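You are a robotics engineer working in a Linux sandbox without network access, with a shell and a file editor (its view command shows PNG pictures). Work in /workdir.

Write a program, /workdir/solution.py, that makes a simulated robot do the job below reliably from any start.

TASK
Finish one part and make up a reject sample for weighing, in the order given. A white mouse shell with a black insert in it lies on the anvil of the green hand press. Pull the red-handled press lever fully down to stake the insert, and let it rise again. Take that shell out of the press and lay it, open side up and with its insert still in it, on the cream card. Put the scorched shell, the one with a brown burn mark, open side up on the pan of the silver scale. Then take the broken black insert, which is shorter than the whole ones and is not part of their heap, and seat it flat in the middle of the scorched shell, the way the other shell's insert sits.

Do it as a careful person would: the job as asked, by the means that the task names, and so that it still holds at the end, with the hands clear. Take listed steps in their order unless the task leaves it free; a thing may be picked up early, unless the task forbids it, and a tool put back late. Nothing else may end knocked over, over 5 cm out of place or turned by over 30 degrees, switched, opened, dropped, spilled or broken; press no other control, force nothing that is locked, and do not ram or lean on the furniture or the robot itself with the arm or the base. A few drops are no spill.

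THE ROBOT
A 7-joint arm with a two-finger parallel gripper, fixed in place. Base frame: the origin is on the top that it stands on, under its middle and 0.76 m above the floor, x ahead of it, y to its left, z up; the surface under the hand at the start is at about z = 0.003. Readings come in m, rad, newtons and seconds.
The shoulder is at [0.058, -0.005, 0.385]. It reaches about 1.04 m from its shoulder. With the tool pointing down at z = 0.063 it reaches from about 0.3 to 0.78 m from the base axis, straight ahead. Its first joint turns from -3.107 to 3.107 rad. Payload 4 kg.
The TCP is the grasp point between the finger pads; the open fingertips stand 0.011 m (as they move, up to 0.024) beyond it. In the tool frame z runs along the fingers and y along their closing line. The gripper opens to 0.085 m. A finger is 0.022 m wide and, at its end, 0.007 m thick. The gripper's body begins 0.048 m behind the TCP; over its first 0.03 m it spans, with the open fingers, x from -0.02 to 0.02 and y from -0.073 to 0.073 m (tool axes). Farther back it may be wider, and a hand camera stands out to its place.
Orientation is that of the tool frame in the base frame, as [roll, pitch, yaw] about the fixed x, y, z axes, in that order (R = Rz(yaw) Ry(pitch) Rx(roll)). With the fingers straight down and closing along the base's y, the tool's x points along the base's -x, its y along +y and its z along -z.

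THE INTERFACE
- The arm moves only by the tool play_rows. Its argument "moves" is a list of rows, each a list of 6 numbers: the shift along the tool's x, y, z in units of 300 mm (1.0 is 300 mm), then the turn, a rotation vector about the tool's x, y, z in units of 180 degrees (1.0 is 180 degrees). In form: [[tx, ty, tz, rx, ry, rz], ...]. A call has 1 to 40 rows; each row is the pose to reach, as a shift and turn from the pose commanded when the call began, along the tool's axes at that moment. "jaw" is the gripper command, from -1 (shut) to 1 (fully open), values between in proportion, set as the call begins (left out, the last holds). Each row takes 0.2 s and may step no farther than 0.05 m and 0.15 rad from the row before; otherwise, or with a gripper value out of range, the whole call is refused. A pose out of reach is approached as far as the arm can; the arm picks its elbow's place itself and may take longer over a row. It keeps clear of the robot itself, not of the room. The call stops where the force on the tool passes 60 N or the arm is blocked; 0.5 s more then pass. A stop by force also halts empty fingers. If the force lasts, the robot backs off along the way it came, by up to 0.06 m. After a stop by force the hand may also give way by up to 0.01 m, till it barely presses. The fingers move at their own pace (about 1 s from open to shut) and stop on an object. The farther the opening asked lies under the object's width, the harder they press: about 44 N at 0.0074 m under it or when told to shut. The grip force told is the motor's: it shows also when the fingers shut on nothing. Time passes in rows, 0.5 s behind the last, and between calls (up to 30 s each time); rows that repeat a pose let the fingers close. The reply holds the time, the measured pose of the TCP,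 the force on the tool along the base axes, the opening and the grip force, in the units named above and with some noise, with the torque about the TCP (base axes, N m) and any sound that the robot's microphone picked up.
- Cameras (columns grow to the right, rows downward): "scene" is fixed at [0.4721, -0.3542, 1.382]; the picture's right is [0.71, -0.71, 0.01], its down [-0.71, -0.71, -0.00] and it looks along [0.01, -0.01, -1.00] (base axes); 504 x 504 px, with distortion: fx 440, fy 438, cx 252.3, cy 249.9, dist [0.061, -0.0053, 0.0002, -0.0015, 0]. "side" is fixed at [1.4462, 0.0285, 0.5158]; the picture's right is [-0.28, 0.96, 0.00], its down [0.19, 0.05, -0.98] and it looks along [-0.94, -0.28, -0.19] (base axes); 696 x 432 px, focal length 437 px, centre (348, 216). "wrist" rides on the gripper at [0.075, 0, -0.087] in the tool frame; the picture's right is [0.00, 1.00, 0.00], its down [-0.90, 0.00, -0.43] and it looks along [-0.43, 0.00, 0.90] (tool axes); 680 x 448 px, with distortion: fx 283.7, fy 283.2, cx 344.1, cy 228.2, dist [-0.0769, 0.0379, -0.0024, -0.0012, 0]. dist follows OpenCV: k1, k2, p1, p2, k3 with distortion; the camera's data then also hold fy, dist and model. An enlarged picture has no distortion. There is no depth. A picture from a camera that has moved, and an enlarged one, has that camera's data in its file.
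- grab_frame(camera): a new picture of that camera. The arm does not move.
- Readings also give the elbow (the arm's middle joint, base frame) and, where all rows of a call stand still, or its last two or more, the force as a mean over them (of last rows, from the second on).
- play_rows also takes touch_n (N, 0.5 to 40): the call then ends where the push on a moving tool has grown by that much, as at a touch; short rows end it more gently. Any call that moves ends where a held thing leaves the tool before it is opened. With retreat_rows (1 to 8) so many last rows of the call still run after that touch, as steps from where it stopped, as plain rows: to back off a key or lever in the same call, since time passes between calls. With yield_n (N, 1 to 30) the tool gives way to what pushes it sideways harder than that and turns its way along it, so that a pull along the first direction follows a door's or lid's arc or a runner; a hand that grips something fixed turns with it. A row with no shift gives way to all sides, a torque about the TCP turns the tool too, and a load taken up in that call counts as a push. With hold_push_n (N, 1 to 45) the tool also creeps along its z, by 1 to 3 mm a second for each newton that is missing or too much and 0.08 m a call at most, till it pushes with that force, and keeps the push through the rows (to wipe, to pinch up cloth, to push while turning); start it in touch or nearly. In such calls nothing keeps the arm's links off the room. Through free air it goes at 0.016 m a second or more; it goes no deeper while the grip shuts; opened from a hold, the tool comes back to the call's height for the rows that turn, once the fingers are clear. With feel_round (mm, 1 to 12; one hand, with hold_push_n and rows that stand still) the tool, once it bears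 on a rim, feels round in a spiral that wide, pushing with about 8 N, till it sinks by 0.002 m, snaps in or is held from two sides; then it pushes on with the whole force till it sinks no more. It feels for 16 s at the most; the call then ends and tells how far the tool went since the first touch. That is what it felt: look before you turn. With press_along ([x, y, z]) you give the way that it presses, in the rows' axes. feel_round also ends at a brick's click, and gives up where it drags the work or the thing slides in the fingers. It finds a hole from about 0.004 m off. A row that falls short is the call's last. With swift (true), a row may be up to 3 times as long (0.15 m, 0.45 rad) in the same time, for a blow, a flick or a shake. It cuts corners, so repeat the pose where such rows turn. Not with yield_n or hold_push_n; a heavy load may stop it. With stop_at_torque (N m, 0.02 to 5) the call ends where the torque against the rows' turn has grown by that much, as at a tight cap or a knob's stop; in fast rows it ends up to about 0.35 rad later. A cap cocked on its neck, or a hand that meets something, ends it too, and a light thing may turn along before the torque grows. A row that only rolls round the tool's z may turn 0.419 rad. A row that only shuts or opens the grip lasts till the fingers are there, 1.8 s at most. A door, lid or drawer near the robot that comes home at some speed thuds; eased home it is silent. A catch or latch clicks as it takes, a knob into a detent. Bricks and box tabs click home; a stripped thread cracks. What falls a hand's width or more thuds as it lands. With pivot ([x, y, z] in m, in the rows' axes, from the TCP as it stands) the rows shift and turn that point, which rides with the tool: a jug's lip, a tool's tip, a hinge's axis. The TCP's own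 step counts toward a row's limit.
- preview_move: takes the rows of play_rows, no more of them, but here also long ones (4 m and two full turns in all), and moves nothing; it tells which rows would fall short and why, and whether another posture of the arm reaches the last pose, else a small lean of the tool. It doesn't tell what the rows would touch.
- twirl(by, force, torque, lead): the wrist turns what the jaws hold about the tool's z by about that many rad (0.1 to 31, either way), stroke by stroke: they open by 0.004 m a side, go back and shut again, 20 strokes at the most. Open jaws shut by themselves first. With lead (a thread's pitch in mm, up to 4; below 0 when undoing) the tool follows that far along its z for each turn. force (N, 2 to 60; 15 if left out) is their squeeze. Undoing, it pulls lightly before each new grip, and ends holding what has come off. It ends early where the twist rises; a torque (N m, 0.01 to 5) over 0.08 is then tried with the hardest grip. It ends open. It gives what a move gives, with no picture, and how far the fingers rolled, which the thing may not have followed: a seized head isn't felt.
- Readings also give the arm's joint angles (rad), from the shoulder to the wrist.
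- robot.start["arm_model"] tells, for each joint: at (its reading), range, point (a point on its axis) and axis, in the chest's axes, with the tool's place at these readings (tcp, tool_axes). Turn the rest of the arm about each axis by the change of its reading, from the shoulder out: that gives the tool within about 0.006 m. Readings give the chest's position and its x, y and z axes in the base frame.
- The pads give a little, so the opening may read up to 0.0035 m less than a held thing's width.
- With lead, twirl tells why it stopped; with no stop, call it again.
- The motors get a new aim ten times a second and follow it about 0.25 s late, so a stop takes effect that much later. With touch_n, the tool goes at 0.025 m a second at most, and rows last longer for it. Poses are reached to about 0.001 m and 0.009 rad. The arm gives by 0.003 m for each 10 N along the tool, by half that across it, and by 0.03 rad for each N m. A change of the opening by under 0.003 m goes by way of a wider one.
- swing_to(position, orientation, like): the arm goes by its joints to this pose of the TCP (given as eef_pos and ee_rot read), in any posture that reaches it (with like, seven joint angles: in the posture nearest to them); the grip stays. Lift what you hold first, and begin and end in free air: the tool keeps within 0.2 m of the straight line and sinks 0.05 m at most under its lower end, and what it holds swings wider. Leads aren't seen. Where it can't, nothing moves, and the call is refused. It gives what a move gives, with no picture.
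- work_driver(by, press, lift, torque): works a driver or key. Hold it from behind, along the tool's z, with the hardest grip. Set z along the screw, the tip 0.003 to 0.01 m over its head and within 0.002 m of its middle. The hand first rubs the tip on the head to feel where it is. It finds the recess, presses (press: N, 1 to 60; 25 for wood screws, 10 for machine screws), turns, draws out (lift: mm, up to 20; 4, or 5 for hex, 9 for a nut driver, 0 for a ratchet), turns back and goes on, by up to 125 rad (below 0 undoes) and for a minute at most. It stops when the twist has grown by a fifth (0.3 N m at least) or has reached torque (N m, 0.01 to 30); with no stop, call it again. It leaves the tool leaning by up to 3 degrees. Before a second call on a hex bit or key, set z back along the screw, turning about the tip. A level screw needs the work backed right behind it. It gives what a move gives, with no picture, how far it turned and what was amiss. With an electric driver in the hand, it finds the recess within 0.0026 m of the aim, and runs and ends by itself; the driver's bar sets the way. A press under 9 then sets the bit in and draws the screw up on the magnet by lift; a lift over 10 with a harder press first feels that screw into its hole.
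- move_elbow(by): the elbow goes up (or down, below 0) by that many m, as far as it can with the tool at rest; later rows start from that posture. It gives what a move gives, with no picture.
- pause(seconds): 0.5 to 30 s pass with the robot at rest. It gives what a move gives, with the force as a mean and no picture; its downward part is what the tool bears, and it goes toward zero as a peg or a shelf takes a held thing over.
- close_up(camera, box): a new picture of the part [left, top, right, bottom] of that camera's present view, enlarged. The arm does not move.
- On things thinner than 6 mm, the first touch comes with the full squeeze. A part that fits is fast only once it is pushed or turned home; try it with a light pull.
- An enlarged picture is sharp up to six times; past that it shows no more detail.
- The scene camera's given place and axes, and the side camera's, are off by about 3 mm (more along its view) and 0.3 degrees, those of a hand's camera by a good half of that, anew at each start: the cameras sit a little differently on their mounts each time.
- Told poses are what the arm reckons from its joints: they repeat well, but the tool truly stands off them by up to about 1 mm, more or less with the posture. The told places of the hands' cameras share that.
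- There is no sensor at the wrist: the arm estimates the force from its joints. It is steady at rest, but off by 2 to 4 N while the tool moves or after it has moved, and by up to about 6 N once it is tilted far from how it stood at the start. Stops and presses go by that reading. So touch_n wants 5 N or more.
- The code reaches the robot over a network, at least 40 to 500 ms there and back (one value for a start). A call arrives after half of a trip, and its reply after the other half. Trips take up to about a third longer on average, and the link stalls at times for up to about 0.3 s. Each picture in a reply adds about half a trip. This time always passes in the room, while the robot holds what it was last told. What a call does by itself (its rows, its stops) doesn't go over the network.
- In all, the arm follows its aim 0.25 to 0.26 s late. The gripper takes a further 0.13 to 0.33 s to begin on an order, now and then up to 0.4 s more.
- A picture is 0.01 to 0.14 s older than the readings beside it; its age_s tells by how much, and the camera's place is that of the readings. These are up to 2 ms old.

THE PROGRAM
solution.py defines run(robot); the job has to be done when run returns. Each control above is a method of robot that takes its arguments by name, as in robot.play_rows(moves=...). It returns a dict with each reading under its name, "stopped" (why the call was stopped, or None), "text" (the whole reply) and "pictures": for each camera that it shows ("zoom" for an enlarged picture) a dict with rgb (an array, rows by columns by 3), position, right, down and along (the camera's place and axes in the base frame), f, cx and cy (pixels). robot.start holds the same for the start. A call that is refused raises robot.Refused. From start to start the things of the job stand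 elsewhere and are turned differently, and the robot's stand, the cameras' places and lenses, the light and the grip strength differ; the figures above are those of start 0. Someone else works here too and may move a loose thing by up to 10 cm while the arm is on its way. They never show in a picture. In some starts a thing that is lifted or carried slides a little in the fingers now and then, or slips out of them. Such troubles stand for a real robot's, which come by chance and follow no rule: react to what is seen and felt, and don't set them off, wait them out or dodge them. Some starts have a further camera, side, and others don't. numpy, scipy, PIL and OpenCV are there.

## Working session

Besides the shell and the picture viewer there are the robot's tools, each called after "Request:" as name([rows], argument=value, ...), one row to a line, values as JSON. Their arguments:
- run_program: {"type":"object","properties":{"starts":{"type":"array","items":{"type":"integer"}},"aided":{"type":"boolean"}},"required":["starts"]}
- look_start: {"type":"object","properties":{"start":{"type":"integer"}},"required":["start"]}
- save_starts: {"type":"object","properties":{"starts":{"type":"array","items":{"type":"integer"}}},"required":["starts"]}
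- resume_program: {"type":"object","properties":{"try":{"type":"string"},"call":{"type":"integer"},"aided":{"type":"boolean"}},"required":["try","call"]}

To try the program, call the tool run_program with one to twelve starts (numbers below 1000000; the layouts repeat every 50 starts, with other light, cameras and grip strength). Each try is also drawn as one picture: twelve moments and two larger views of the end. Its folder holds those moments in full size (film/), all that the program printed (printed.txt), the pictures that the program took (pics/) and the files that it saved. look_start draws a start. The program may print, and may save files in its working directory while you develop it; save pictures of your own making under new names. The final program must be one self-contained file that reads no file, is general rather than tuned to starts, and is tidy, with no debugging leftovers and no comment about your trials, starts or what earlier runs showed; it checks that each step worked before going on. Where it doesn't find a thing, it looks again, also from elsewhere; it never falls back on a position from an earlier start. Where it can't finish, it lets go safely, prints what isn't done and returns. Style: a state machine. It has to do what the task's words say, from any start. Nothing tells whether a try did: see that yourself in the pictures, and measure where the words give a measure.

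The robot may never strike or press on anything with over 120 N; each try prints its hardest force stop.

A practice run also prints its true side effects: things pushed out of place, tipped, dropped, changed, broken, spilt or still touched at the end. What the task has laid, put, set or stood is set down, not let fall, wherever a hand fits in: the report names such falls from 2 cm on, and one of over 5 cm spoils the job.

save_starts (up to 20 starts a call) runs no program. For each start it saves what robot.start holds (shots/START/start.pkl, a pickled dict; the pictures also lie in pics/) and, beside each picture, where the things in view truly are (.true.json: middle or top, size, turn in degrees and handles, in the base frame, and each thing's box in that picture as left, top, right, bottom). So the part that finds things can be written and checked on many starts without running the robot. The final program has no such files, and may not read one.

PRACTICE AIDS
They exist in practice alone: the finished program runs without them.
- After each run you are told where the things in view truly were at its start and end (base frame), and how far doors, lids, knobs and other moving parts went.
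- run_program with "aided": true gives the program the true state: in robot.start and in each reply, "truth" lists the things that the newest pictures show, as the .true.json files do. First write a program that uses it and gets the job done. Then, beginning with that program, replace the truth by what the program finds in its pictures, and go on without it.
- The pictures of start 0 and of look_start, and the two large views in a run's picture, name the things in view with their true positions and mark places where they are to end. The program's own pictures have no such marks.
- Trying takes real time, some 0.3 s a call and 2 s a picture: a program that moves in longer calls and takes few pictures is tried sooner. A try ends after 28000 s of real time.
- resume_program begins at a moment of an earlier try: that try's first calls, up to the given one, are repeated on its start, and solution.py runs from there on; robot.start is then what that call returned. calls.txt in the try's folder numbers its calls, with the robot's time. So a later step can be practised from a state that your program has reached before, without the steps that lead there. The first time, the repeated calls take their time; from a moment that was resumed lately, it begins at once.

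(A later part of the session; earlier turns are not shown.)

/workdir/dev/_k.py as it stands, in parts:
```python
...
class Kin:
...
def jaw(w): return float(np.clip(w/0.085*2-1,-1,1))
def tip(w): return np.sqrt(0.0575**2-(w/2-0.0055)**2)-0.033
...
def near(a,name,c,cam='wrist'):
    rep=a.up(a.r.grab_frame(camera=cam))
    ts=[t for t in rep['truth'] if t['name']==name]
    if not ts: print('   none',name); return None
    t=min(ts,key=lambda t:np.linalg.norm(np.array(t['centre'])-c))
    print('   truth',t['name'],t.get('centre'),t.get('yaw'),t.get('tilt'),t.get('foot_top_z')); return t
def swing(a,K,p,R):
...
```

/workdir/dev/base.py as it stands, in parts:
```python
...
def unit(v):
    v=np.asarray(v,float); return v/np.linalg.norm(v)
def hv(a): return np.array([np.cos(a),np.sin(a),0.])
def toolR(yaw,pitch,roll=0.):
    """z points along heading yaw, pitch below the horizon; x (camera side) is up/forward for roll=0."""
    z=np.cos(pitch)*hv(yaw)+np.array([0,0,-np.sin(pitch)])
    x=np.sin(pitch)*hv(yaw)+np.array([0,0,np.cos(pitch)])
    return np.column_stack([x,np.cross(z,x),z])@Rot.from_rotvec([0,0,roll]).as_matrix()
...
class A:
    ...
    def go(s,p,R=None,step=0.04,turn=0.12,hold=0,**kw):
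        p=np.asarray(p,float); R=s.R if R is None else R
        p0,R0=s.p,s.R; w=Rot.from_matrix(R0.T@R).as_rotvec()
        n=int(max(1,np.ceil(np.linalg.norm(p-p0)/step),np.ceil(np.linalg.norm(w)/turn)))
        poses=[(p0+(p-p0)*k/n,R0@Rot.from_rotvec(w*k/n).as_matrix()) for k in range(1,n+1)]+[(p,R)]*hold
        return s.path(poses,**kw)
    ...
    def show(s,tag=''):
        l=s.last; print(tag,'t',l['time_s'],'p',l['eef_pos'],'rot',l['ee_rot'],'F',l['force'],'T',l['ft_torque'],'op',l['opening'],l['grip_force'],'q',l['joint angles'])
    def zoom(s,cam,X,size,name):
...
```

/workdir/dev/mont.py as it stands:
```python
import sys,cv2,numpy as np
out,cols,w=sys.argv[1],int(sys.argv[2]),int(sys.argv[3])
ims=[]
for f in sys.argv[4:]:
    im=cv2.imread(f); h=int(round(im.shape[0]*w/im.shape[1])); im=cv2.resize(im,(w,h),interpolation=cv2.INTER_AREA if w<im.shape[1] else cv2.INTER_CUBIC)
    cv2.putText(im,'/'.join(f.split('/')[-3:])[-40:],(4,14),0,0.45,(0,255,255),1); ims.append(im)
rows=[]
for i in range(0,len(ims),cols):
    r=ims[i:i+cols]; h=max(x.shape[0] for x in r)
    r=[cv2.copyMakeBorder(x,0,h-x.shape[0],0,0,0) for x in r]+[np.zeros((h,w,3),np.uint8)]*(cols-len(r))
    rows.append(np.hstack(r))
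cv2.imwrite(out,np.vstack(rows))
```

Request:
run_program(starts=[0], aided=true)

```text
start 0: the program ran to its end; ended at 121 s after 91 calls; force stops 0; side effects: none; picture: runs/006_start0/film.png
truly, at the start (base frame, m): press lever middle [0.606, -0.625, 0.364], turned to -0.0 degrees (shut 0.0, open 110.0); mouse shell middle [0.537, -0.595, 0.129], turned -49.0 degrees; batch card middle [0.354, -0.452, 0.003], turned -45.0 degrees; scorched mouse shell middle [0.609, -0.157, 0.014], turned -81.0 degrees; bench scale pan top [0.494, -0.298, 0.021], turned -45.0 degrees; broken button insert middle [0.554, 0.066, 0.002], turned -88.0 degrees; mouse shell seat top [0.609, -0.157, 0.002], turned -81.0 degrees
truly, at the end (base frame, m): press lever middle [0.606, -0.625, 0.364], turned to -0.0 degrees (shut 0.0, open 110.0); mouse shell middle [0.355, -0.452, 0.018], turned -46.0 degrees; batch card middle [0.354, -0.452, 0.003], turned -45.0 degrees; scorched mouse shell middle [0.602, -0.159, 0.014], turned -80.0 degrees; bench scale pan top [0.494, -0.298, 0.021], turned -45.0 degrees; broken button insert middle [0.554, 0.066, 0.002], turned -88.0 degrees; mouse shell seat top [0.602, -0.159, 0.002], turned -80.0 degrees; bench scale middle [0.481, -0.311, 0.012], turned -45.0 degrees; button insert middle [0.435, -0.169, 0.011], turned 46.0 degrees; button insert middle [0.44, -0.159, 0.008], turned -137.0 degrees; button insert middle [0.412, -0.181, 0.016], turned -156.0 degrees; button insert middle [0.417, -0.142, 0.02], turned -2.0 degrees; button insert middle [0.416, -0.154, 0.005], turned 43.0 degrees; button insert middle [0.412, -0.142, 0.015], turned -79.0 degrees; button insert middle [0.398, -0.195, 0.01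], turned 80.0 degrees; button insert middle [0.39, -0.173, 0.011], turned -35.0 degrees
truly, parts that move: press lever turns from 0 (shut) to 110 (open) degrees: -0 at the start, -0 to -0 on the way, -0 at the end; press ram slides from 0 (shut) to 31 (open) mm: 0 at the start, 0 to 0 on the way, 0 at the end; bench scale tare button slides from 0 (shut) to 2 (open) mm: -0 at the start, -0 to -0 on the way, -0 at the end
3.9 p [0.5543, 0.0668, 0.0278] rot [3.141, 0.001, 1.606] F [-1.3, -0.6, 4.3] T [0.1, -0.04, 0.1] op 0.02 0.0 q [0.0, 1.009, -0.213, 1.66, 0.377, 0.513, 1.161]
   truth broken button insert [0.554, 0.066, 0.002] -88.0 0 [0.0, 0.004]
 t 105.3 p [0.5541, 0.0655, 0.086] rot [3.138, -0.005, 1.605] F [0.6, 1.1, 0.5] T [-0.08, 0.13, 0.08] op 0.02 0.0 q [-0.038, 0.895, -0.265, 1.672, 0.353, 0.618, 1.185]
   truth broken button insert [0.554, 0.066, 0.002] -88.0 0 [0.0, 0.004]
w_ins [270, 196, 421, 348] (449, 680, 3) {'position': array([0.5503, 0.1399, 0.1736]), 'right': array([0.9994, 0.0346, 0.0027]), 'down': array([ 0.0301, -0.9038,  0.4268]), 'along': array([ 0.0172, -0.4265, -0.9043]), 'f': 821.1, 'cx': 335.4, 'cy': 93.7, 'age_s': 0.02}
 t 110.4 p [0.6066, -0.1589, 0.0418] rot [-3.14, 0.0, 1.745] F [-1.7, -1.8, -0.2] T [0.17, -0.32, 0.18] op 0.02 0.1 q [-0.466, 1.094, -0.342, 1.374, 0.454, 0.752, 1.709]
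   truth broken button insert [0.554, 0.066, 0.002] -88.0 0 [0.0, 0.004]
w_ins2 [231, 135, 458, 363] (449, 680, 3) {'position': array([ 0.5925, -0.0852,  0.1297]), 'right': array([ 9.848e-01,  1.735e-01, -2.000e-04]), 'down': array([ 0.1565, -0.8872,  0.4341]), 'along': array([ 0.0751, -0.4276, -0.9009]), 'f': 544.1, 'cx': 338.6, 'cy': 181.8, 'age_s': 0.034}
 t 113.7 p [0.6057, -0.1588, 0.026] rot [3.142, 0.003, 1.745] F [-0.5, 1.0, 1.2] T [-0.01, -0.07, 0.28] op 0.02 0.1 q [-0.459, 1.121, -0.33, 1.374, 0.463, 0.723, 1.7]
   truth broken button insert [0.554, 0.066, 0.002] -88.0 0 [0.0, 0.004]
   truth scorched mouse shell [0.605, -0.159, 0.014] -80.0 0 [0.0, 0.028]
 t 115.9 p [0.6057, -0.1587, 0.0262] rot [3.142, 0.003, 1.745] F [-0.1, 1.2, 0.8] T [-0.01, -0.01, 0.26] op 0.0256 0.1 q [-0.459, 1.121, -0.33, 1.374, 0.463, 0.723, 1.7]
   truth broken button insert [0.554, 0.066, 0.002] -88.0 0 [0.0, 0.004]
   truth scorched mouse shell [0.604, -0.159, 0.014] -80.0 1 [0.0, 0.029]
 t 118.2 p [0.6055, -0.1594, 0.0769] rot [-3.138, -0.004, 1.745] F [-0.6, 1.2, 0.1] T [-0.11, 0.08, 0.07] op 0.026 0.1 q [-0.482, 1.037, -0.367, 1.377, 0.436, 0.813, 1.723]
   truth broken button insert [0.554, 0.066, 0.002] -88.0 0 [0.0, 0.004]
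   truth scorched mouse shell [0.602, -0.159, 0.014] -80.0 0 [0.0, 0.028]
w_ins3 [250, 40, 443, 233] (449, 680, 3) {'position': array([ 0.5994, -0.1343,  0.1841]), 'right': array([0.9846, 0.1746, 0.0015]), 'down': array([ 0.1565, -0.8863,  0.436 ]), 'along': array([ 0.0774, -0.429 , -0.9   ]), 'f': 640.3, 'cx': 333.6, 'cy': 437.7, 'age_s': 0.043}
```

```bash
cd /workdir/runs/006_start0; grep -v "^w_\|^w2\|^s2" printed.txt | cut -c1-230 | sed 's/T \[[^]]*\]//' | head -64; python3 /workdir/dev/mont.py /tmp/a.png 3 500 w2.png s2.png w_rear.png w_fron.png w_side.png w_ins2.png
```

```text
swing [-1.14  0.61 -0.12  1.65 -0.39  0.4  -0.19] t 6.8 p [0.4233, -0.5194, 0.2677] rot [-2.679, -0.311, -1.66] F [0.9, 1.9, 2.4]  op 0.0853 0.0 q [-1.143, 0.613, -0.113, 1.648, -0.401, 0.407, -0.187]
 t 9.4 p [0.4657, -0.5511, 0.1823] rot [-2.682, -0.319, -1.649] F [1.2, 1.1, 1.0]  op 0.0176 0.0 q [-1.1, 0.834, -0.124, 1.531, -0.41, 0.286, -0.168]
 t 11.7 p [0.4831, -0.5628, 0.1485] rot [-2.681, -0.312, -1.655] F [1.8, 1.3, 1.7]  op 0.0176 0.0 q [-1.08, 0.925, -0.12, 1.461, -0.415, 0.267, -0.173]
 t 13.6 p [0.4821, -0.5639, 0.1485] rot [-2.679, -0.314, -1.655] F [2.0, 1.2, 1.0]  op 0.0024 37.0 q [-1.084, 0.925, -0.122, 1.461, -0.415, 0.267, -0.171]
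   truth mouse shell [0.538, -0.595, 0.129] -50.0 0 [0.115, 0.144]
 t 15.9 p [0.4823, -0.5642, 0.1517] rot [-2.681, -0.314, -1.654] F [2.5, 1.7, 1.1]  op 0.0024 36.8 q [-1.08, 0.92, -0.117, 1.459, -0.415, 0.274, -0.175]
 t 18.8 p [0.4167, -0.4869, 0.1519] rot [-2.679, -0.314, -1.654] F [1.3, 1.1, 1.1]  op 0.0024 37.3 q [-1.253, 0.803, -0.311, 1.836, -0.408, 0.024, -0.084]
   truth mouse shell [0.472, -0.519, 0.132] -50.0 1 [0.117, 0.147]
 t 22.8 p [0.298, -0.4255, 0.0516] rot [-2.684, -0.321, -1.583] F [1.3, 1.2, 1.9]  op 0.0024 37.1 q [-1.667, 1.059, -0.538, 2.147, -0.117, -0.375, 0.084]
STOP stopped in row 11: the force on the tool changed by as much as was asked; the commanded pose now lies on the row's line, as far along as the tool got
 t 25.7 p [0.2971, -0.4246, 0.0369] rot [-2.677, -0.316, -1.585] F [0.0, 1.1, 2.1]  op 0.0024 37.7 q [-1.677, 1.105, -0.536, 2.136, -0.094, -0.394, 0.087]
[ 0.29734891 -0.42435515  0.03735891]
   truth mouse shell [0.355, -0.452, 0.018] -46.0 0 [0.003, 0.032]
 t 27.7 p [0.2973, -0.4249, 0.0378] rot [-2.677, -0.316, -1.585] F [0.3, 1.4, 1.3]  op 0.012 0.0 q [-1.677, 1.103, -0.536, 2.138, -0.094, -0.393, 0.086]
 t 29.6 p [0.2708, -0.4078, 0.0887] rot [-2.691, -0.316, -1.58] F [2.1, 0.4, 1.6]  op 0.012 0.1 q [-1.745, 0.946, -0.564, 2.238, -0.099, -0.326, 0.068]
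   truth mouse shell [0.355, -0.452, 0.018] -46.0 0 [0.003, 0.032]
swing [-0.45  0.67 -0.53  2.17 -1.45 -0.49 -0.44] t 35.9 p [0.5225, -0.0818, 0.162] rot [-2.707, 0.0, -2.06] F [0.7, -0.6, 2.3]  op 0.012 0.0 q [-0.412, 0.653, -0.483, 2.169, -1.463, -0.457, -0.433]
rear diag t 38.1 p [0.5588, -0.102, 0.0707] rot [-2.7, -0.002, -2.059] F [1.2, 0.3, 1.3]  op 0.0181 0.0 q [-0.435, 0.941, -0.468, 2.059, -1.094, -0.552, -0.689]
 t 40.3 p [0.5744, -0.1091, 0.0346] rot [-2.708, 0.0, -2.06] F [1.0, -0.6, 2.2]  op 0.0181 0.0 q [-0.433, 1.038, -0.447, 1.984, -1.038, -0.552, -0.703]
 t 42.2 p [0.5747, -0.1098, 0.0348] rot [-2.707, -0.002, -2.06] F [1.0, -0.2, 1.8]  op 0.0024 37.4 q [-0.433, 1.037, -0.445, 1.983, -1.04, -0.55, -0.702]
   truth scorched mouse shell [0.609, -0.159, 0.014] -81.0 0 [0.0, 0.029]
 t 43.4 p [0.5735, -0.1089, 0.0497] rot [-2.698, 0.005, -2.059] F [0.4, 1.4, 0.6]  op 0.0024 37.4 q [-0.436, 1.0, -0.45, 2.005, -1.047, -0.541, -0.702]
   truth scorched mouse shell [0.608, -0.158, 0.029] -81.0 1 [0.014, 0.044]
[ 0.609 -0.157  0.   ] -81.0
STOP stopped in row 11: the force on the tool changed by as much as was asked; the commanded pose now lies on the row's line, as far along as the tool got
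 t 47.0 p [0.5743, -0.1096, 0.0344] rot [-2.705, -0.004, -2.06] F [0.9, 0.3, 2.1]  op 0.0024 37.9 q [-0.428, 1.038, -0.44, 1.988, -1.03, -0.553, -0.716]
   truth scorched mouse shell [0.608, -0.159, 0.014] -82.0 0 [0.0, 0.028]
swing [-0.92  0.93 -0.27  1.41 -0.34  0.91  0.34] t 55.5 p [0.5506, -0.2714, 0.1569] rot [-2.655, -0.002, -0.629] F [-1.4, 0.8, 2.0]  op 0.012 0.1 q [-0.904, 0.929, -0.253, 1.407, -0.361, 0.913, 0.353]
front diag t 57.6 p [0.5773, -0.2329, 0.0686] rot [-2.655, 0.002, -0.634] F [-2.4, 0.2, 1.6]  op 0.0181 0.0 q [-0.831, 1.08, -0.265, 1.431, -0.389, 0.719, 0.368]
 t 59.9 p [0.5894, -0.2183, 0.0334] rot [-2.648, 0.0, -0.625] F [-2.6, -1.3, 1.3]  op 0.0181 0.0 q [-0.805, 1.155, -0.276, 1.407, -0.396, 0.665, 0.382]
 t 61.8 p [0.5893, -0.2188, 0.0351] rot [-2.646, 0.002, -0.625] F [-2.8, -0.3, 2.0]  op 0.0024 38.0 q [-0.805, 1.152, -0.276, 1.407, -0.396, 0.668, 0.382]
   truth scorched mouse shell [0.607, -0.158, 0.015] -78.0 3 [-0.001, 0.032]
 t 63.0 p [0.589, -0.2191, 0.0483] rot [-2.658, -0.006, -0.633] F [-0.7, -0.2, 1.0]  op 0.0024 38.3 q [-0.799, 1.117, -0.271, 1.429, -0.398, 0.665, 0.365]
   truth scorched mouse shell [0.607, -0.159, 0.027] -78.0 3 [0.01, 0.045]
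[ 0.608 -0.159  0.   ] -82.0
STOP stopped in row 11: the force on the tool changed by as much as was asked; the commanded pose now lies on the row's line, as far along as the tool got
 t 66.7 p [0.5892, -0.2191, 0.0346] rot [-2.649, 0.0, -0.628] F [-1.6, 0.4, 2.2]  op 0.0024 38.1 q [-0.805, 1.15, -0.276, 1.41, -0.396, 0.661, 0.38]
   truth scorched mouse shell [0.608, -0.157, 0.014] -79.0 0 [0.0, 0.028]
swing [-0.41  0.6   0.02  1.99 -0.55  0.31 -0.57] t 74.4 p [0.5232, -0.1592, 0.1682] rot [-2.826, 0.002, -1.503] F [-0.4, -0.2, 1.6]  op 0.012 0.2 q [-0.405, 0.604, 0.033, 1.991, -0.574, 0.314, -0.546]
side t 77.3 p [0.5534, -0.1574, 0.0738] rot [-2.826, 0.002, -1.501] F [0.7, 0.3, 1.1]  op 0.0181 0.0 q [-0.471, 0.86, -0.11, 1.918, -0.628, 0.105, -0.475]
 t 79.6 p [0.5664, -0.1569, 0.0358] rot [-2.831, -0.005, -1.501] F [-0.1, 1.3, 2.0]  op 0.0181 0.0 q [-0.464, 0.962, -0.127, 1.864, -0.63, 0.051, -0.471]
 t 81.5 p [0.5668, -0.1567, 0.0369] rot [-2.817, -0.002, -1.498] F [0.3, 2.1, 4.9]  op 0.002 37.8 q [-0.494, 0.963, -0.162, 1.871, -0.621, 0.03, -0.459]
   truth scorched mouse shell [0.608, -0.158, 0.014] -80.0 1 [0.0, 0.029]
 t 82.8 p [0.5655, -0.1563, 0.0487] rot [-2.84, 0.007, -1.506] F [0.0, 0.8, 0.7]  op 0.002 37.4 q [-0.443, 0.929, -0.093, 1.861, -0.635, 0.108, -0.485]
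   truth scorched mouse shell [0.605, -0.158, 0.025] -81.0 3 [0.008, 0.042]
[ 0.608 -0.157  0.   ] -79.0
STOP stopped in row 9: the force on the tool changed by as much as was asked; the commanded pose now lies on the row's line, as far along as the tool got
 t 86.1 p [0.566, -0.157, 0.0384] rot [-2.831, -0.003, -1.496] F [-0.3, 1.1, 1.8]  op 0.002 37.4 q [-0.468, 0.955, -0.129, 1.864, -0.627, 0.059, -0.466]
   truth scorched mouse shell [0.606, -0.159, 0.014] -80.0 0 [0.0, 0.028]
swing [-0.04  0.77 -0.28  1.64  0.28  0.76  1.24] t 96.5 p [0.5539, 0.0661, 0.1518] rot [3.141, 0.001, 1.606] F [-0.3, -0.2, 1.5]  op 0.012 0.2 q [-0.054, 0.777, -0.298, 1.644, 0.302, 0.768, 1.223]
STOP stopped in row 9: the force on the tool changed by as much as was asked; the commanded pose now lies on the row's line, as far along as the tool got
 t 101.1 p [0.5541, 0.0667, 0.0223] rot [3.141, 0.001, 1.606] F [-1.0, 0.3, 1.5]  op 0.04 0.0 q [0.002, 1.021, -0.209, 1.656, 0.379, 0.504, 1.159]
[0.554      0.066      0.02264171]
 t 102.0 p [0.5536, 0.0664, 0.0257] rot [3.141, 0.001, 1.606] F [-0.9, -0.5, 0.1]  op 0.04 0.0 q [0.0, 1.014, -0.213, 1.66, 0.377, 0.51, 1.159]
 t 103.9 p [0.5543, 0.0668, 0.0278] rot [3.141, 0.001, 1.606] F [-1.3, -0.6, 4.3]  op 0.02 0.0 q [0.0, 1.009, -0.213, 1.66, 0.377, 0.513, 1.161]
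   truth broken button insert [0.554, 0.066, 0.002] -88.0 0 [0.0, 0.004]
 t 105.3 p [0.5541, 0.0655, 0.086] rot [3.138, -0.005, 1.605] F [0.6, 1.1, 0.5]  op 0.02 0.0 q [-0.038, 0.895, -0.265, 1.672, 0.353, 0.618, 1.185]
   truth broken button insert [0.554, 0.066, 0.002] -88.0 0 [0.0, 0.004]
 t 110.4 p [0.6066, -0.1589, 0.0418] rot [-3.14, 0.0, 1.745] F [-1.7, -1.8, -0.2]  op 0.02 0.1 q [-0.466, 1.094, -0.342, 1.374, 0.454, 0.752, 1.709]
   truth broken button insert [0.554, 0.066, 0.002] -88.0 0 [0.0, 0.004]
 t 113.7 p [0.6057, -0.1588, 0.026] rot [3.142, 0.003, 1.745] F [-0.5, 1.0, 1.2]  op 0.02 0.1 q [-0.459, 1.121, -0.33, 1.374, 0.463, 0.723, 1.7]
   truth broken button insert [0.554, 0.066, 0.002] -88.0 0 [0.0, 0.004]
   truth scorched mouse shell [0.605, -0.159, 0.014] -80.0 0 [0.0, 0.028]
 t 115.9 p [0.6057, -0.1587, 0.0262] rot [3.142, 0.003, 1.745] F [-0.1, 1.2, 0.8]  op 0.0256 0.1 q [-0.459, 1.121, -0.33, 1.374, 0.463, 0.723, 1.7]
```

View /tmp/a.png

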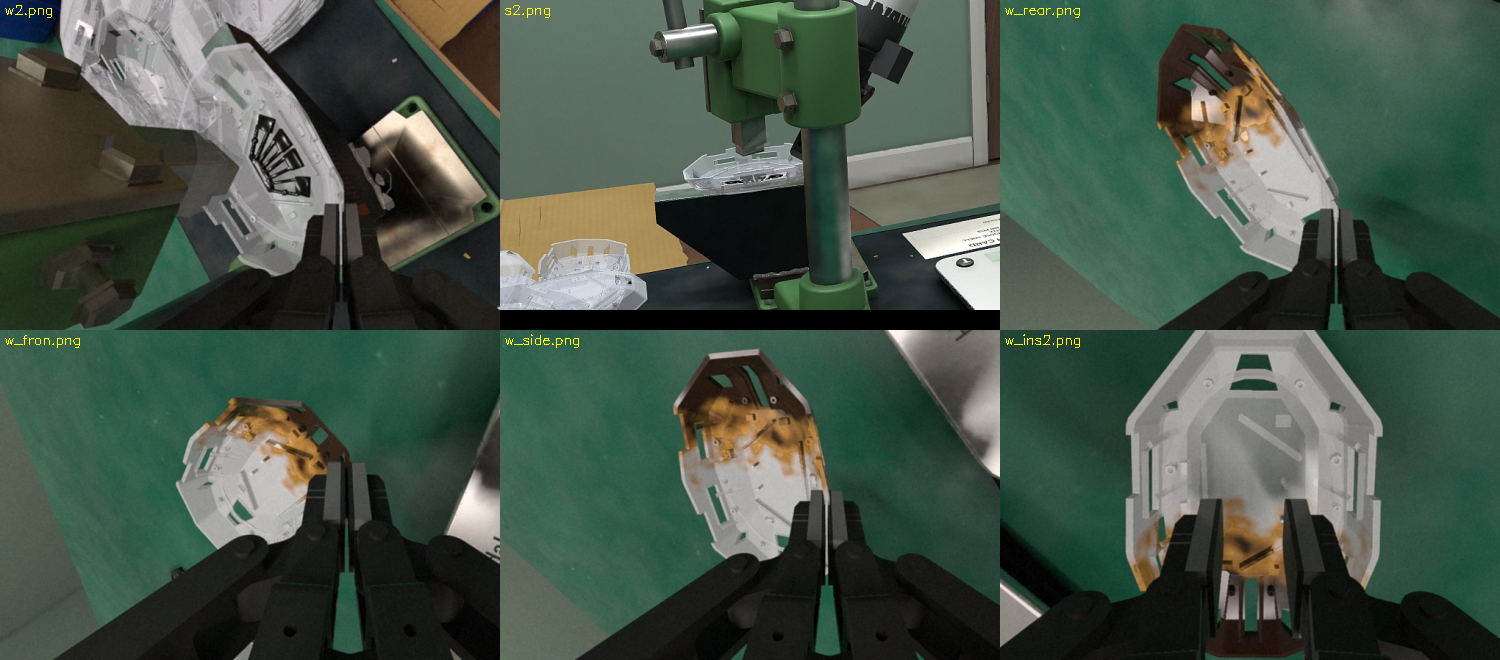

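```bash
cd /workdir; cat > dev/e5.py <<'E'
def run(robot):
    a=A(robot); T=a.truth; K=Kin(robot.start)
    sc=np.array(T['scorched mouse shell']['centre']); scy=np.radians(T['scorched mouse shell']['yaw']); sc[2]=0
    ins=np.array(T['broken button insert']['centre']); iy=np.radians(T['broken button insert']['yaw'])
    R=toolR(iy,np.pi/2)
    if R[:,0]@unit(ins*[1,1,0])<0: R=toolR(iy+np.pi,np.pi/2)
    swing(a,K,ins+[0,0,0.15],R)
    for gap in (0.0012,0.0005,-0.0003):
        p=ins*[1,1,0]+[0,0,tip(0.038)]
        a.go(p+[0,0,0.012],R,jaw=jaw(0.038)); a.go(p+[0,0,0.012],R)
        a.go(p-[0,0,0.005],R,step=0.002,touch_n=5); a.show('touch')
        z=a.p[2]+tip(0.028)-tip(0.038)+gap
        a.go([*p[:2],z],R); a.show(gap)
        a.go(a.p,R,jaw=jaw(0.02),hold=5); a.show('shut'); near(a,'broken button insert',ins)
        a.zoom('side',ins,0.13,'s_%d'%(gap*1e4))
        z0=a.p[2]
        a.go(a.p+[0,0,0.02],R); a.show('up'); near(a,'broken button insert',ins)
        a.zoom('wrist',a.p-[0,0,0.022],0.07,'w_%d'%(gap*1e4))
        if gap<0: break
        a.go([*p[:2],z0],R,step=0.005); a.go(a.p,R,jaw=jaw(0.038),hold=3); a.go(a.p+[0,0,0.02],R)
        t=near(a,'broken button insert',ins); ins=np.array(t['centre'])
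    a.go(a.p+[0,0,0.05],R)
    R2=Rot.from_rotvec([0,0,(scy-iy+np.pi)%(2*np.pi)-np.pi]).as_matrix()@R
    a.go([sc[0],sc[1],z0+0.06],R2,step=0.02); a.go([sc[0],sc[1],z0+0.015],R2); a.show(); near(a,'broken button insert',ins)
    a.zoom('wrist',sc,0.12,'w_ins2')
    a.go([sc[0],sc[1],z0-0.003],R2,step=0.002,touch_n=5); a.show(); near(a,'broken button insert',ins); near(a,'scorched mouse shell',sc)
    a.zoom('wrist',sc,0.09,'w_ins2b')
    a.go(a.p+[0,0,0.001],R2,jaw=jaw(a.last['opening']+0.005),hold=4); a.show(); near(a,'broken button insert',ins); near(a,'scorched mouse shell',sc)
    a.go(a.p+[0,0,0.05],R2,step=0.01); a.show(); near(a,'broken button insert',ins); near(a,'scorched mouse shell',sc)
    a.go(a.p+[0,0,0.02]-R2[:,0]*0.05,R2,jaw=1,hold=3)
    a.zoom('wrist',sc,0.12,'w_ins3')
E
cat dev/base.py dev/_k.py dev/e5.py > solution.py
```

```text
(no output)
```

Request:
run_program(starts=[0], aided=true)

```text
start 0: the program ran to its end; ended at 65 s after 65 calls; force stops 0; side effects: none; picture: runs/007_start0/film.png
truly, at the start (base frame, m): press lever middle [0.606, -0.625, 0.364], turned to -0.0 degrees (shut 0.0, open 110.0); mouse shell middle [0.537, -0.595, 0.129], turned -49.0 degrees; batch card middle [0.354, -0.452, 0.003], turned -45.0 degrees; scorched mouse shell middle [0.609, -0.157, 0.014], turned -81.0 degrees; bench scale pan top [0.494, -0.298, 0.021], turned -45.0 degrees; broken button insert middle [0.554, 0.066, 0.002], turned -88.0 degrees; mouse shell seat top [0.609, -0.157, 0.002], turned -81.0 degrees
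truly, at the end (base frame, m): press lever middle [0.606, -0.625, 0.364], turned to -0.0 degrees (shut 0.0, open 110.0); mouse shell middle [0.537, -0.595, 0.129], turned -49.0 degrees; batch card middle [0.354, -0.452, 0.003], turned -45.0 degrees; scorched mouse shell middle [0.609, -0.157, 0.014], turned -81.0 degrees; bench scale pan top [0.494, -0.298, 0.021], turned -45.0 degrees; broken button insert middle [0.609, -0.157, 0.007], turned -80.0 degrees; mouse shell seat top [0.609, -0.157, 0.002], turned -81.0 degrees; bench scale middle [0.481, -0.311, 0.012], turned -45.0 degrees; button insert middle [0.435, -0.169, 0.011], turned 46.0 degrees; button insert middle [0.44, -0.159, 0.008], turned -137.0 degrees; button insert middle [0.412, -0.181, 0.016], turned -156.0 degrees; button insert middle [0.417, -0.142, 0.02], turned -2.0 degrees; button insert middle [0.416, -0.154, 0.005], turned 43.0 degrees; button insert middle [0.412, -0.142, 0.015], turned -79.0 degrees; button insert middle [0.398, -0.195, 0.01], turned 80.0 degrees; button insert middle [0.39, -0.173, 0.011], turned -35.0 degrees
truly, parts that move: press lever turns from 0 (shut) to 110 (open) degrees: -0 at the start, -0 to -0 on the way, -0 at the end
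2, 0.067, 0.021] -88.0 1 [0.019, 0.024]
w_-2 [269, 194, 420, 345] (449, 680, 3) {'position': array([0.5492, 0.1391, 0.1314]), 'right': array([0.9994, 0.0336, 0.001 ]), 'down': array([ 0.0301, -0.9059,  0.4222]), 'along': array([ 0.0151, -0.422 , -0.9065]), 'f': 827.5, 'cx': 338.3, 'cy': 100.4, 'age_s': 0.024}
 t 54.2 p [0.6097, -0.1571, 0.04] rot [3.14, 0.002, 1.73] F [-0.8, -0.1, 0.7] T [0.06, -0.07, 0.25] op 0.0276 34.2 q [-0.461, 1.101, -0.342, 1.367, 0.457, 0.749, 1.686]
   truth broken button insert [0.609, -0.156, 0.018] -81.0 1 [0.016, 0.02]
w_ins2 [229, 135, 460, 366] (449, 680, 3) {'position': array([ 0.5965, -0.0835,  0.1278]), 'right': array([0.9875, 0.1577, 0.0015]), 'down': array([ 0.1415, -0.8907,  0.4319]), 'along': array([ 0.0695, -0.4262, -0.9019]), 'f': 536.5, 'cx': 338.5, 'cy': 179.4, 'age_s': 0.044}
STOP stopped in row 7: the force on the tool changed by as much as was asked; the commanded pose now lies on the row's line, as far along as the tool got
 t 57.1 p [0.6087, -0.1574, 0.0309] rot [3.14, 0.002, 1.73] F [-0.8, -0.1, 1.9] T [0.01, 0.13, 0.21] op 0.0276 34.1 q [-0.461, 1.117, -0.339, 1.367, 0.461, 0.735, 1.684]
   truth broken button insert [0.609, -0.157, 0.009] -81.0 1 [0.007, 0.011]
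   truth scorched mouse shell [0.609, -0.157, 0.014] -81.0 0 [0.0, 0.028]
w_ins2b [254, 168, 438, 352] (449, 680, 3) {'position': array([ 0.596 , -0.0837,  0.1183]), 'right': array([0.9875, 0.1574, 0.0015]), 'down': array([ 0.1413, -0.8908,  0.4319]), 'along': array([ 0.0694, -0.4263, -0.902 ]), 'f': 677.4, 'cx': 334.7, 'cy': 145.2, 'age_s': 0.031}
 t 59.9 p [0.6088, -0.1576, 0.0319] rot [3.14, 0.002, 1.73] F [-0.4, 0.3, 0.7] T [-0.03, 0.13, 0.16] op 0.0323 0.1 q [-0.461, 1.115, -0.339, 1.367, 0.461, 0.737, 1.684]
   truth broken button insert [0.609, -0.157, 0.007] -80.0 12 [0.002, 0.012]
   truth scorched mouse shell [0.609, -0.157, 0.014] -81.0 0 [0.0, 0.028]
 t 62.1 p [0.609, -0.1569, 0.0816] rot [-3.14, -0.005, 1.729] F [-1.2, 0.8, -0.8] T [-0.07, -0.12, 0.09] op 0.0323 0.1 q [-0.478, 1.033, -0.374, 1.363, 0.433, 0.829, 1.707]
   truth broken button insert [0.609, -0.157, 0.007] -80.0 12 [0.002, 0.012]
   truth scorched mouse shell [0.609, -0.157, 0.014] -81.0 0 [0.0, 0.028]
w_ins3 [250, 41, 438, 229] (449, 680, 3) {'position': array([ 0.6048, -0.1336,  0.1892]), 'right': array([0.9877, 0.1565, 0.    ]), 'down': array([ 0.1414, -0.8924,  0.4284]), 'along': array([ 0.067 , -0.4231, -0.9036]), 'f': 657.9, 'cx': 339.5, 'cy': 447.0, 'age_s': 0.03}
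```

```bash
cd /workdir/runs/007_start0; grep -v "^w_\|^s_" printed.txt | cut -c1-230 | sed 's/T \[[^]]*\]//; s/ q \[.*//' | head -64; python3 /workdir/dev/mont.py /tmp/a.png 3 500 s_12.png s_5.png s_-3.png w_12.png w_5.png w_-3.png w_ins2.png w_ins2b.png w_ins3.png
```

```text
swing [-0.04  0.77 -0.28  1.64  0.28  0.76  1.24] t 10.9 p [0.554, 0.0657, 0.1523] rot [3.142, 0.005, 1.602] F [0.9, -0.6, 0.8]  op 0.0853 0.0
STOP stopped in row 9: the force on the tool changed by as much as was asked; the commanded pose now lies on the row's line, as far along as the tool got
touch t 16.1 p [0.5545, 0.0665, 0.0226] rot [-3.142, 0.0, 1.604] F [0.0, 0.6, 0.6]  op 0.0384 0.0
0.0012 t 16.9 p [0.5535, 0.0655, 0.0246] rot [-3.142, 0.0, 1.604] F [0.6, 0.8, 0.3]  op 0.0384 0.0
shut t 18.8 p [0.5536, 0.0655, 0.0248] rot [3.141, 0.0, 1.613] F [0.0, 1.0, 0.6]  op 0.0276 34.5
   truth broken button insert [0.553, 0.066, 0.003] -88.0 3 [0.0, 0.006]
up t 20.6 p [0.5532, 0.0654, 0.0451] rot [3.142, 0.0, 1.604] F [0.0, 0.2, 1.1]  op 0.0276 34.1
   truth broken button insert [0.553, 0.066, 0.023] -88.0 3 [0.02, 0.026]
   truth broken button insert [0.554, 0.066, 0.002] -88.0 0 [0.0, 0.004]
STOP stopped in row 8: the force on the tool changed by as much as was asked; the commanded pose now lies on the row's line, as far along as the tool got
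touch t 29.8 p [0.5536, 0.066, 0.0227] rot [3.14, 0.002, 1.604] F [0.3, -0.4, 1.2]  op 0.0379 0.0
0.0005 t 30.7 p [0.5539, 0.0658, 0.0235] rot [-3.137, -0.005, 1.604] F [0.4, 0.5, 0.3]  op 0.0379 0.0
shut t 32.6 p [0.5537, 0.0662, 0.0239] rot [-3.142, 0.002, 1.604] F [-0.1, -0.1, 0.1]  op 0.0276 34.2
   truth broken button insert [0.554, 0.066, 0.002] -88.0 0 [0.0, 0.004]
up t 34.3 p [0.5544, 0.0658, 0.0445] rot [-3.142, 0.002, 1.604] F [-0.4, 0.1, -0.4]  op 0.0276 33.9
   truth broken button insert [0.554, 0.066, 0.022] -88.0 0 [0.02, 0.024]
   truth broken button insert [0.553, 0.066, 0.002] -88.0 0 [0.0, 0.004]
STOP stopped in row 9: the force on the tool changed by as much as was asked; the commanded pose now lies on the row's line, as far along as the tool got
touch t 43.6 p [0.5529, 0.0665, 0.0225] rot [3.141, 0.002, 1.613] F [-0.4, 0.0, 1.0]  op 0.0384 0.0
-0.0003 t 44.5 p [0.553, 0.0666, 0.0225] rot [3.141, 0.002, 1.604] F [0.2, 0.4, 0.8]  op 0.0384 0.1
shut t 46.4 p [0.5532, 0.0655, 0.0239] rot [3.141, 0.004, 1.606] F [1.3, -0.2, 2.6]  op 0.0276 34.9
   truth broken button insert [0.553, 0.066, 0.002] -88.0 1 [0.0, 0.004]
up t 48.1 p [0.5523, 0.0663, 0.0428] rot [-3.142, -0.01, 1.606] F [-0.3, -0.6, 0.4]  op 0.0276 34.5
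   truth broken button insert [0.552, 0.067, 0.021] -88.0 1 [0.019, 0.024]
 t 54.2 p [0.6097, -0.1571, 0.04] rot [3.14, 0.002, 1.73] F [-0.8, -0.1, 0.7]  op 0.0276 34.2
   truth broken button insert [0.609, -0.156, 0.018] -81.0 1 [0.016, 0.02]
STOP stopped in row 7: the force on the tool changed by as much as was asked; the commanded pose now lies on the row's line, as far along as the tool got
 t 57.1 p [0.6087, -0.1574, 0.0309] rot [3.14, 0.002, 1.73] F [-0.8, -0.1, 1.9]  op 0.0276 34.1
   truth broken button insert [0.609, -0.157, 0.009] -81.0 1 [0.007, 0.011]
   truth scorched mouse shell [0.609, -0.157, 0.014] -81.0 0 [0.0, 0.028]
 t 59.9 p [0.6088, -0.1576, 0.0319] rot [3.14, 0.002, 1.73] F [-0.4, 0.3, 0.7]  op 0.0323 0.1
   truth broken button insert [0.609, -0.157, 0.007] -80.0 12 [0.002, 0.012]
   truth scorched mouse shell [0.609, -0.157, 0.014] -81.0 0 [0.0, 0.028]
 t 62.1 p [0.609, -0.1569, 0.0816] rot [-3.14, -0.005, 1.729] F [-1.2, 0.8, -0.8]  op 0.0323 0.1
   truth broken button insert [0.609, -0.157, 0.007] -80.0 12 [0.002, 0.012]
   truth scorched mouse shell [0.609, -0.157, 0.014] -81.0 0 [0.0, 0.028][ WARN:0@0.006] global loadsave.cpp:275 findDecoder imread_('s_12.png'): can't open/read file: check file path/integrity
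Traceback (most recent call last):
  File "/workdir/dev/mont.py", line 5, in <module>
    im=cv2.imread(f); h=int(round(im.shape[0]*w/im.shape[1])); im=cv2.resize(im,(w,h),interpolation=cv2.INTER_AREA if w<im.shape[1] else cv2.INTER_CUBIC)
                                  ^^^^^^^^
AttributeError: 'NoneType' object has no attribute 'shape'
```

View /tmp/a.png

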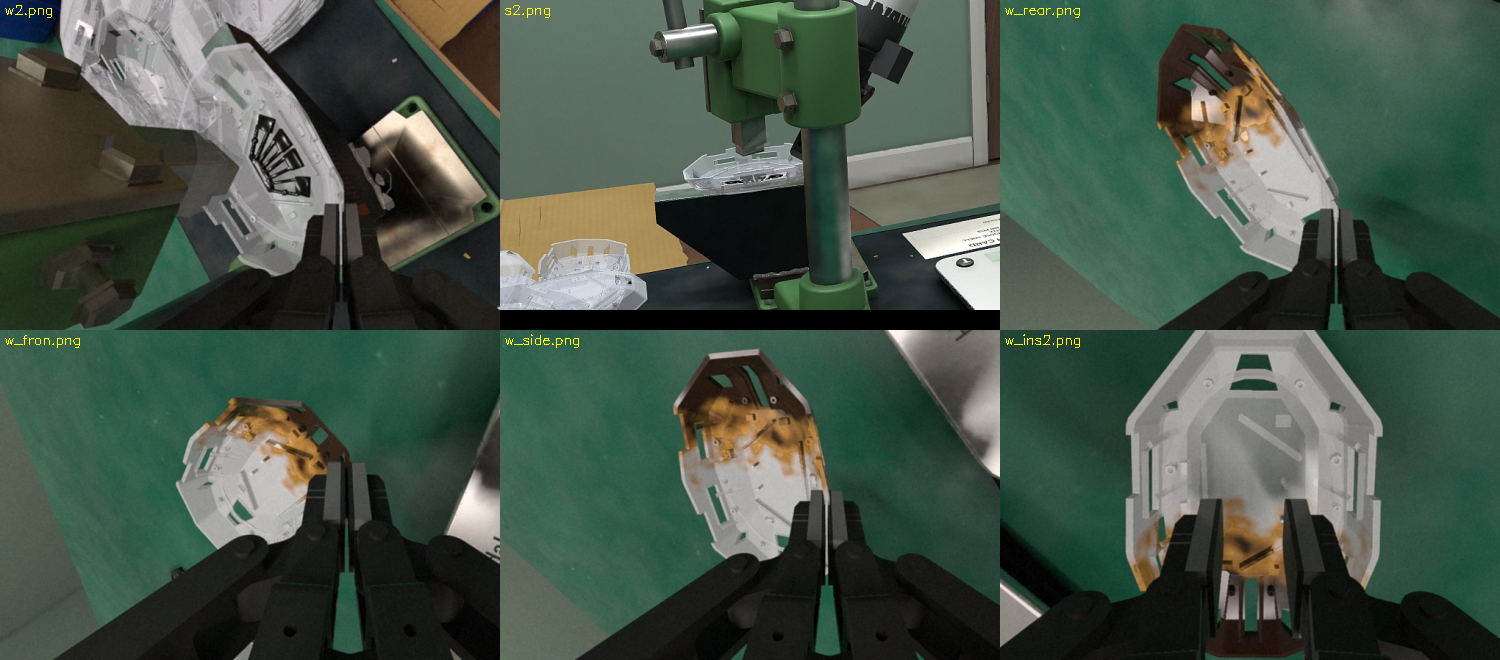

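```bash
cd /workdir/runs/007_start0; ls *.png; python3 /workdir/dev/mont.py /tmp/a.png 2 800 w_-2.png w_ins2.png w_ins2b.png w_ins3.png
```

```text
film.png
s_-2.png
s_11.png
s_5.png
w_-2.png
w_11.png
w_5.png
w_ins2.png
w_ins2b.png
w_ins3.png
```

View /tmp/a.png

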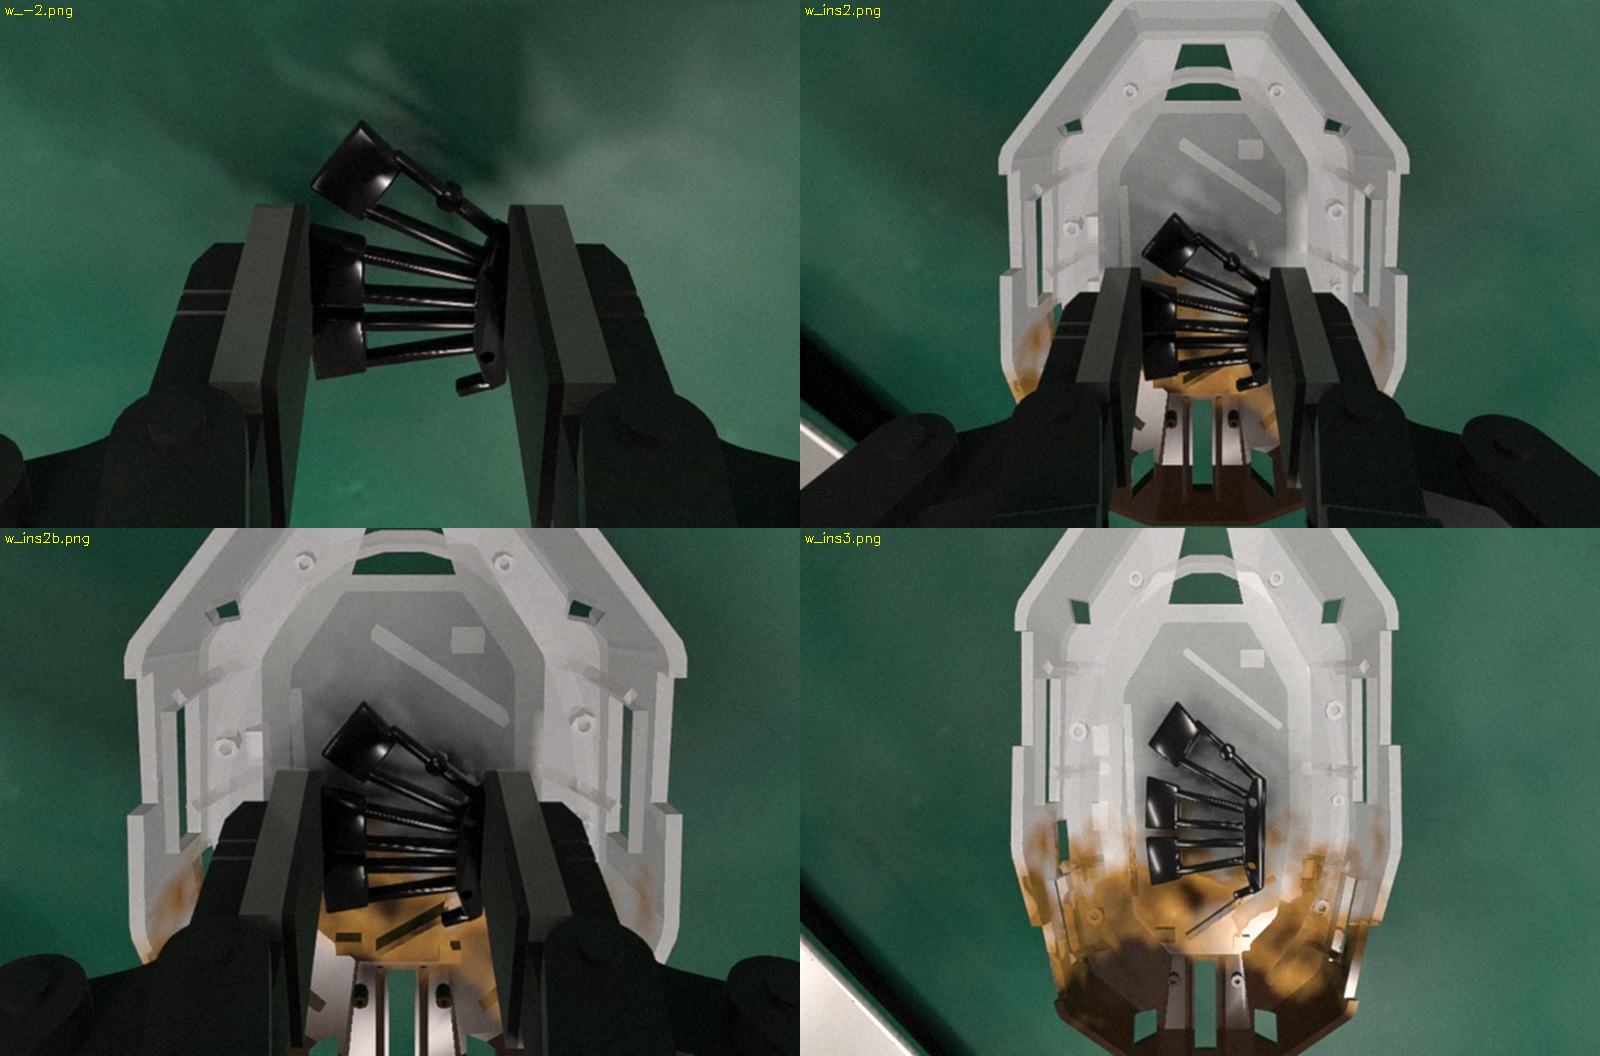

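```bash
cd /workdir; cat > dev/e6.py <<'E'
def run(robot):
    a=A(robot); T=a.truth; K=Kin(robot.start)
    sc=np.array(T['scorched mouse shell']['centre']); scy=np.radians(T['scorched mouse shell']['yaw']); sc[2]=0
    ins=np.array(T['broken button insert']['centre']); iy=np.radians(T['broken button insert']['yaw'])
    sh=np.array(T['mouse shell']['centre']); sy=np.radians(T['mouse shell']['yaw']); sh[2]=0.115
    def view(X,R,d,size,name):
        al=R@unit([-0.4309,0,0.9024]); p=X-al*d-R@[0.075,0,-0.087]
        a.go(p,R); a.go(p,R); a.zoom('wrist',X,size,name)
    R=toolR(sy,np.radians(30)); swing(a,K,sh-R[:,2]*0.2,R)
    view(sh+[0,0,0.004],R,0.23,0.06,'good')
    a.go(a.p+[0,0,0.1])
    X=sc+hv(scy+np.pi/2)*0.005+[0,0,0.004]
    R=toolR(scy+np.pi/2,np.radians(64.5)); swing(a,K,sc+[0,0,0.15],R)
    view(X,R,0.16,0.042,'pin_top'); view(sc+[0,0,.015],R,0.19,0.15,'sh_top')
    for k,(y,pt) in enumerate(((90,30),(20,35),(160,35),(90,95),(180,90),(0,90))):
        R=toolR(scy+np.radians(y),np.radians(pt))
        a.go(a.p+[0,0,0.05]); swing(a,K,sc+[0,0,0.15],R)
        view(X,R,0.17,0.045,'pin_%d'%k); view(sc+[0,0,.015],R,0.2,0.15,'sh_%d'%k)
    for k,(y,pt) in enumerate(((90,64.5),(90,30),(20,35),(180,90),(0,90))):
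        R=toolR(iy+np.radians(y),np.radians(pt))
        a.go(a.p+[0,0,0.05]); swing(a,K,ins+[0,0,0.15],R)
        view(ins,R,0.16,0.045,'ins_%d'%k)
E
cat dev/base.py dev/_k.py dev/e6.py > solution.py
```

```text
(no output)
```

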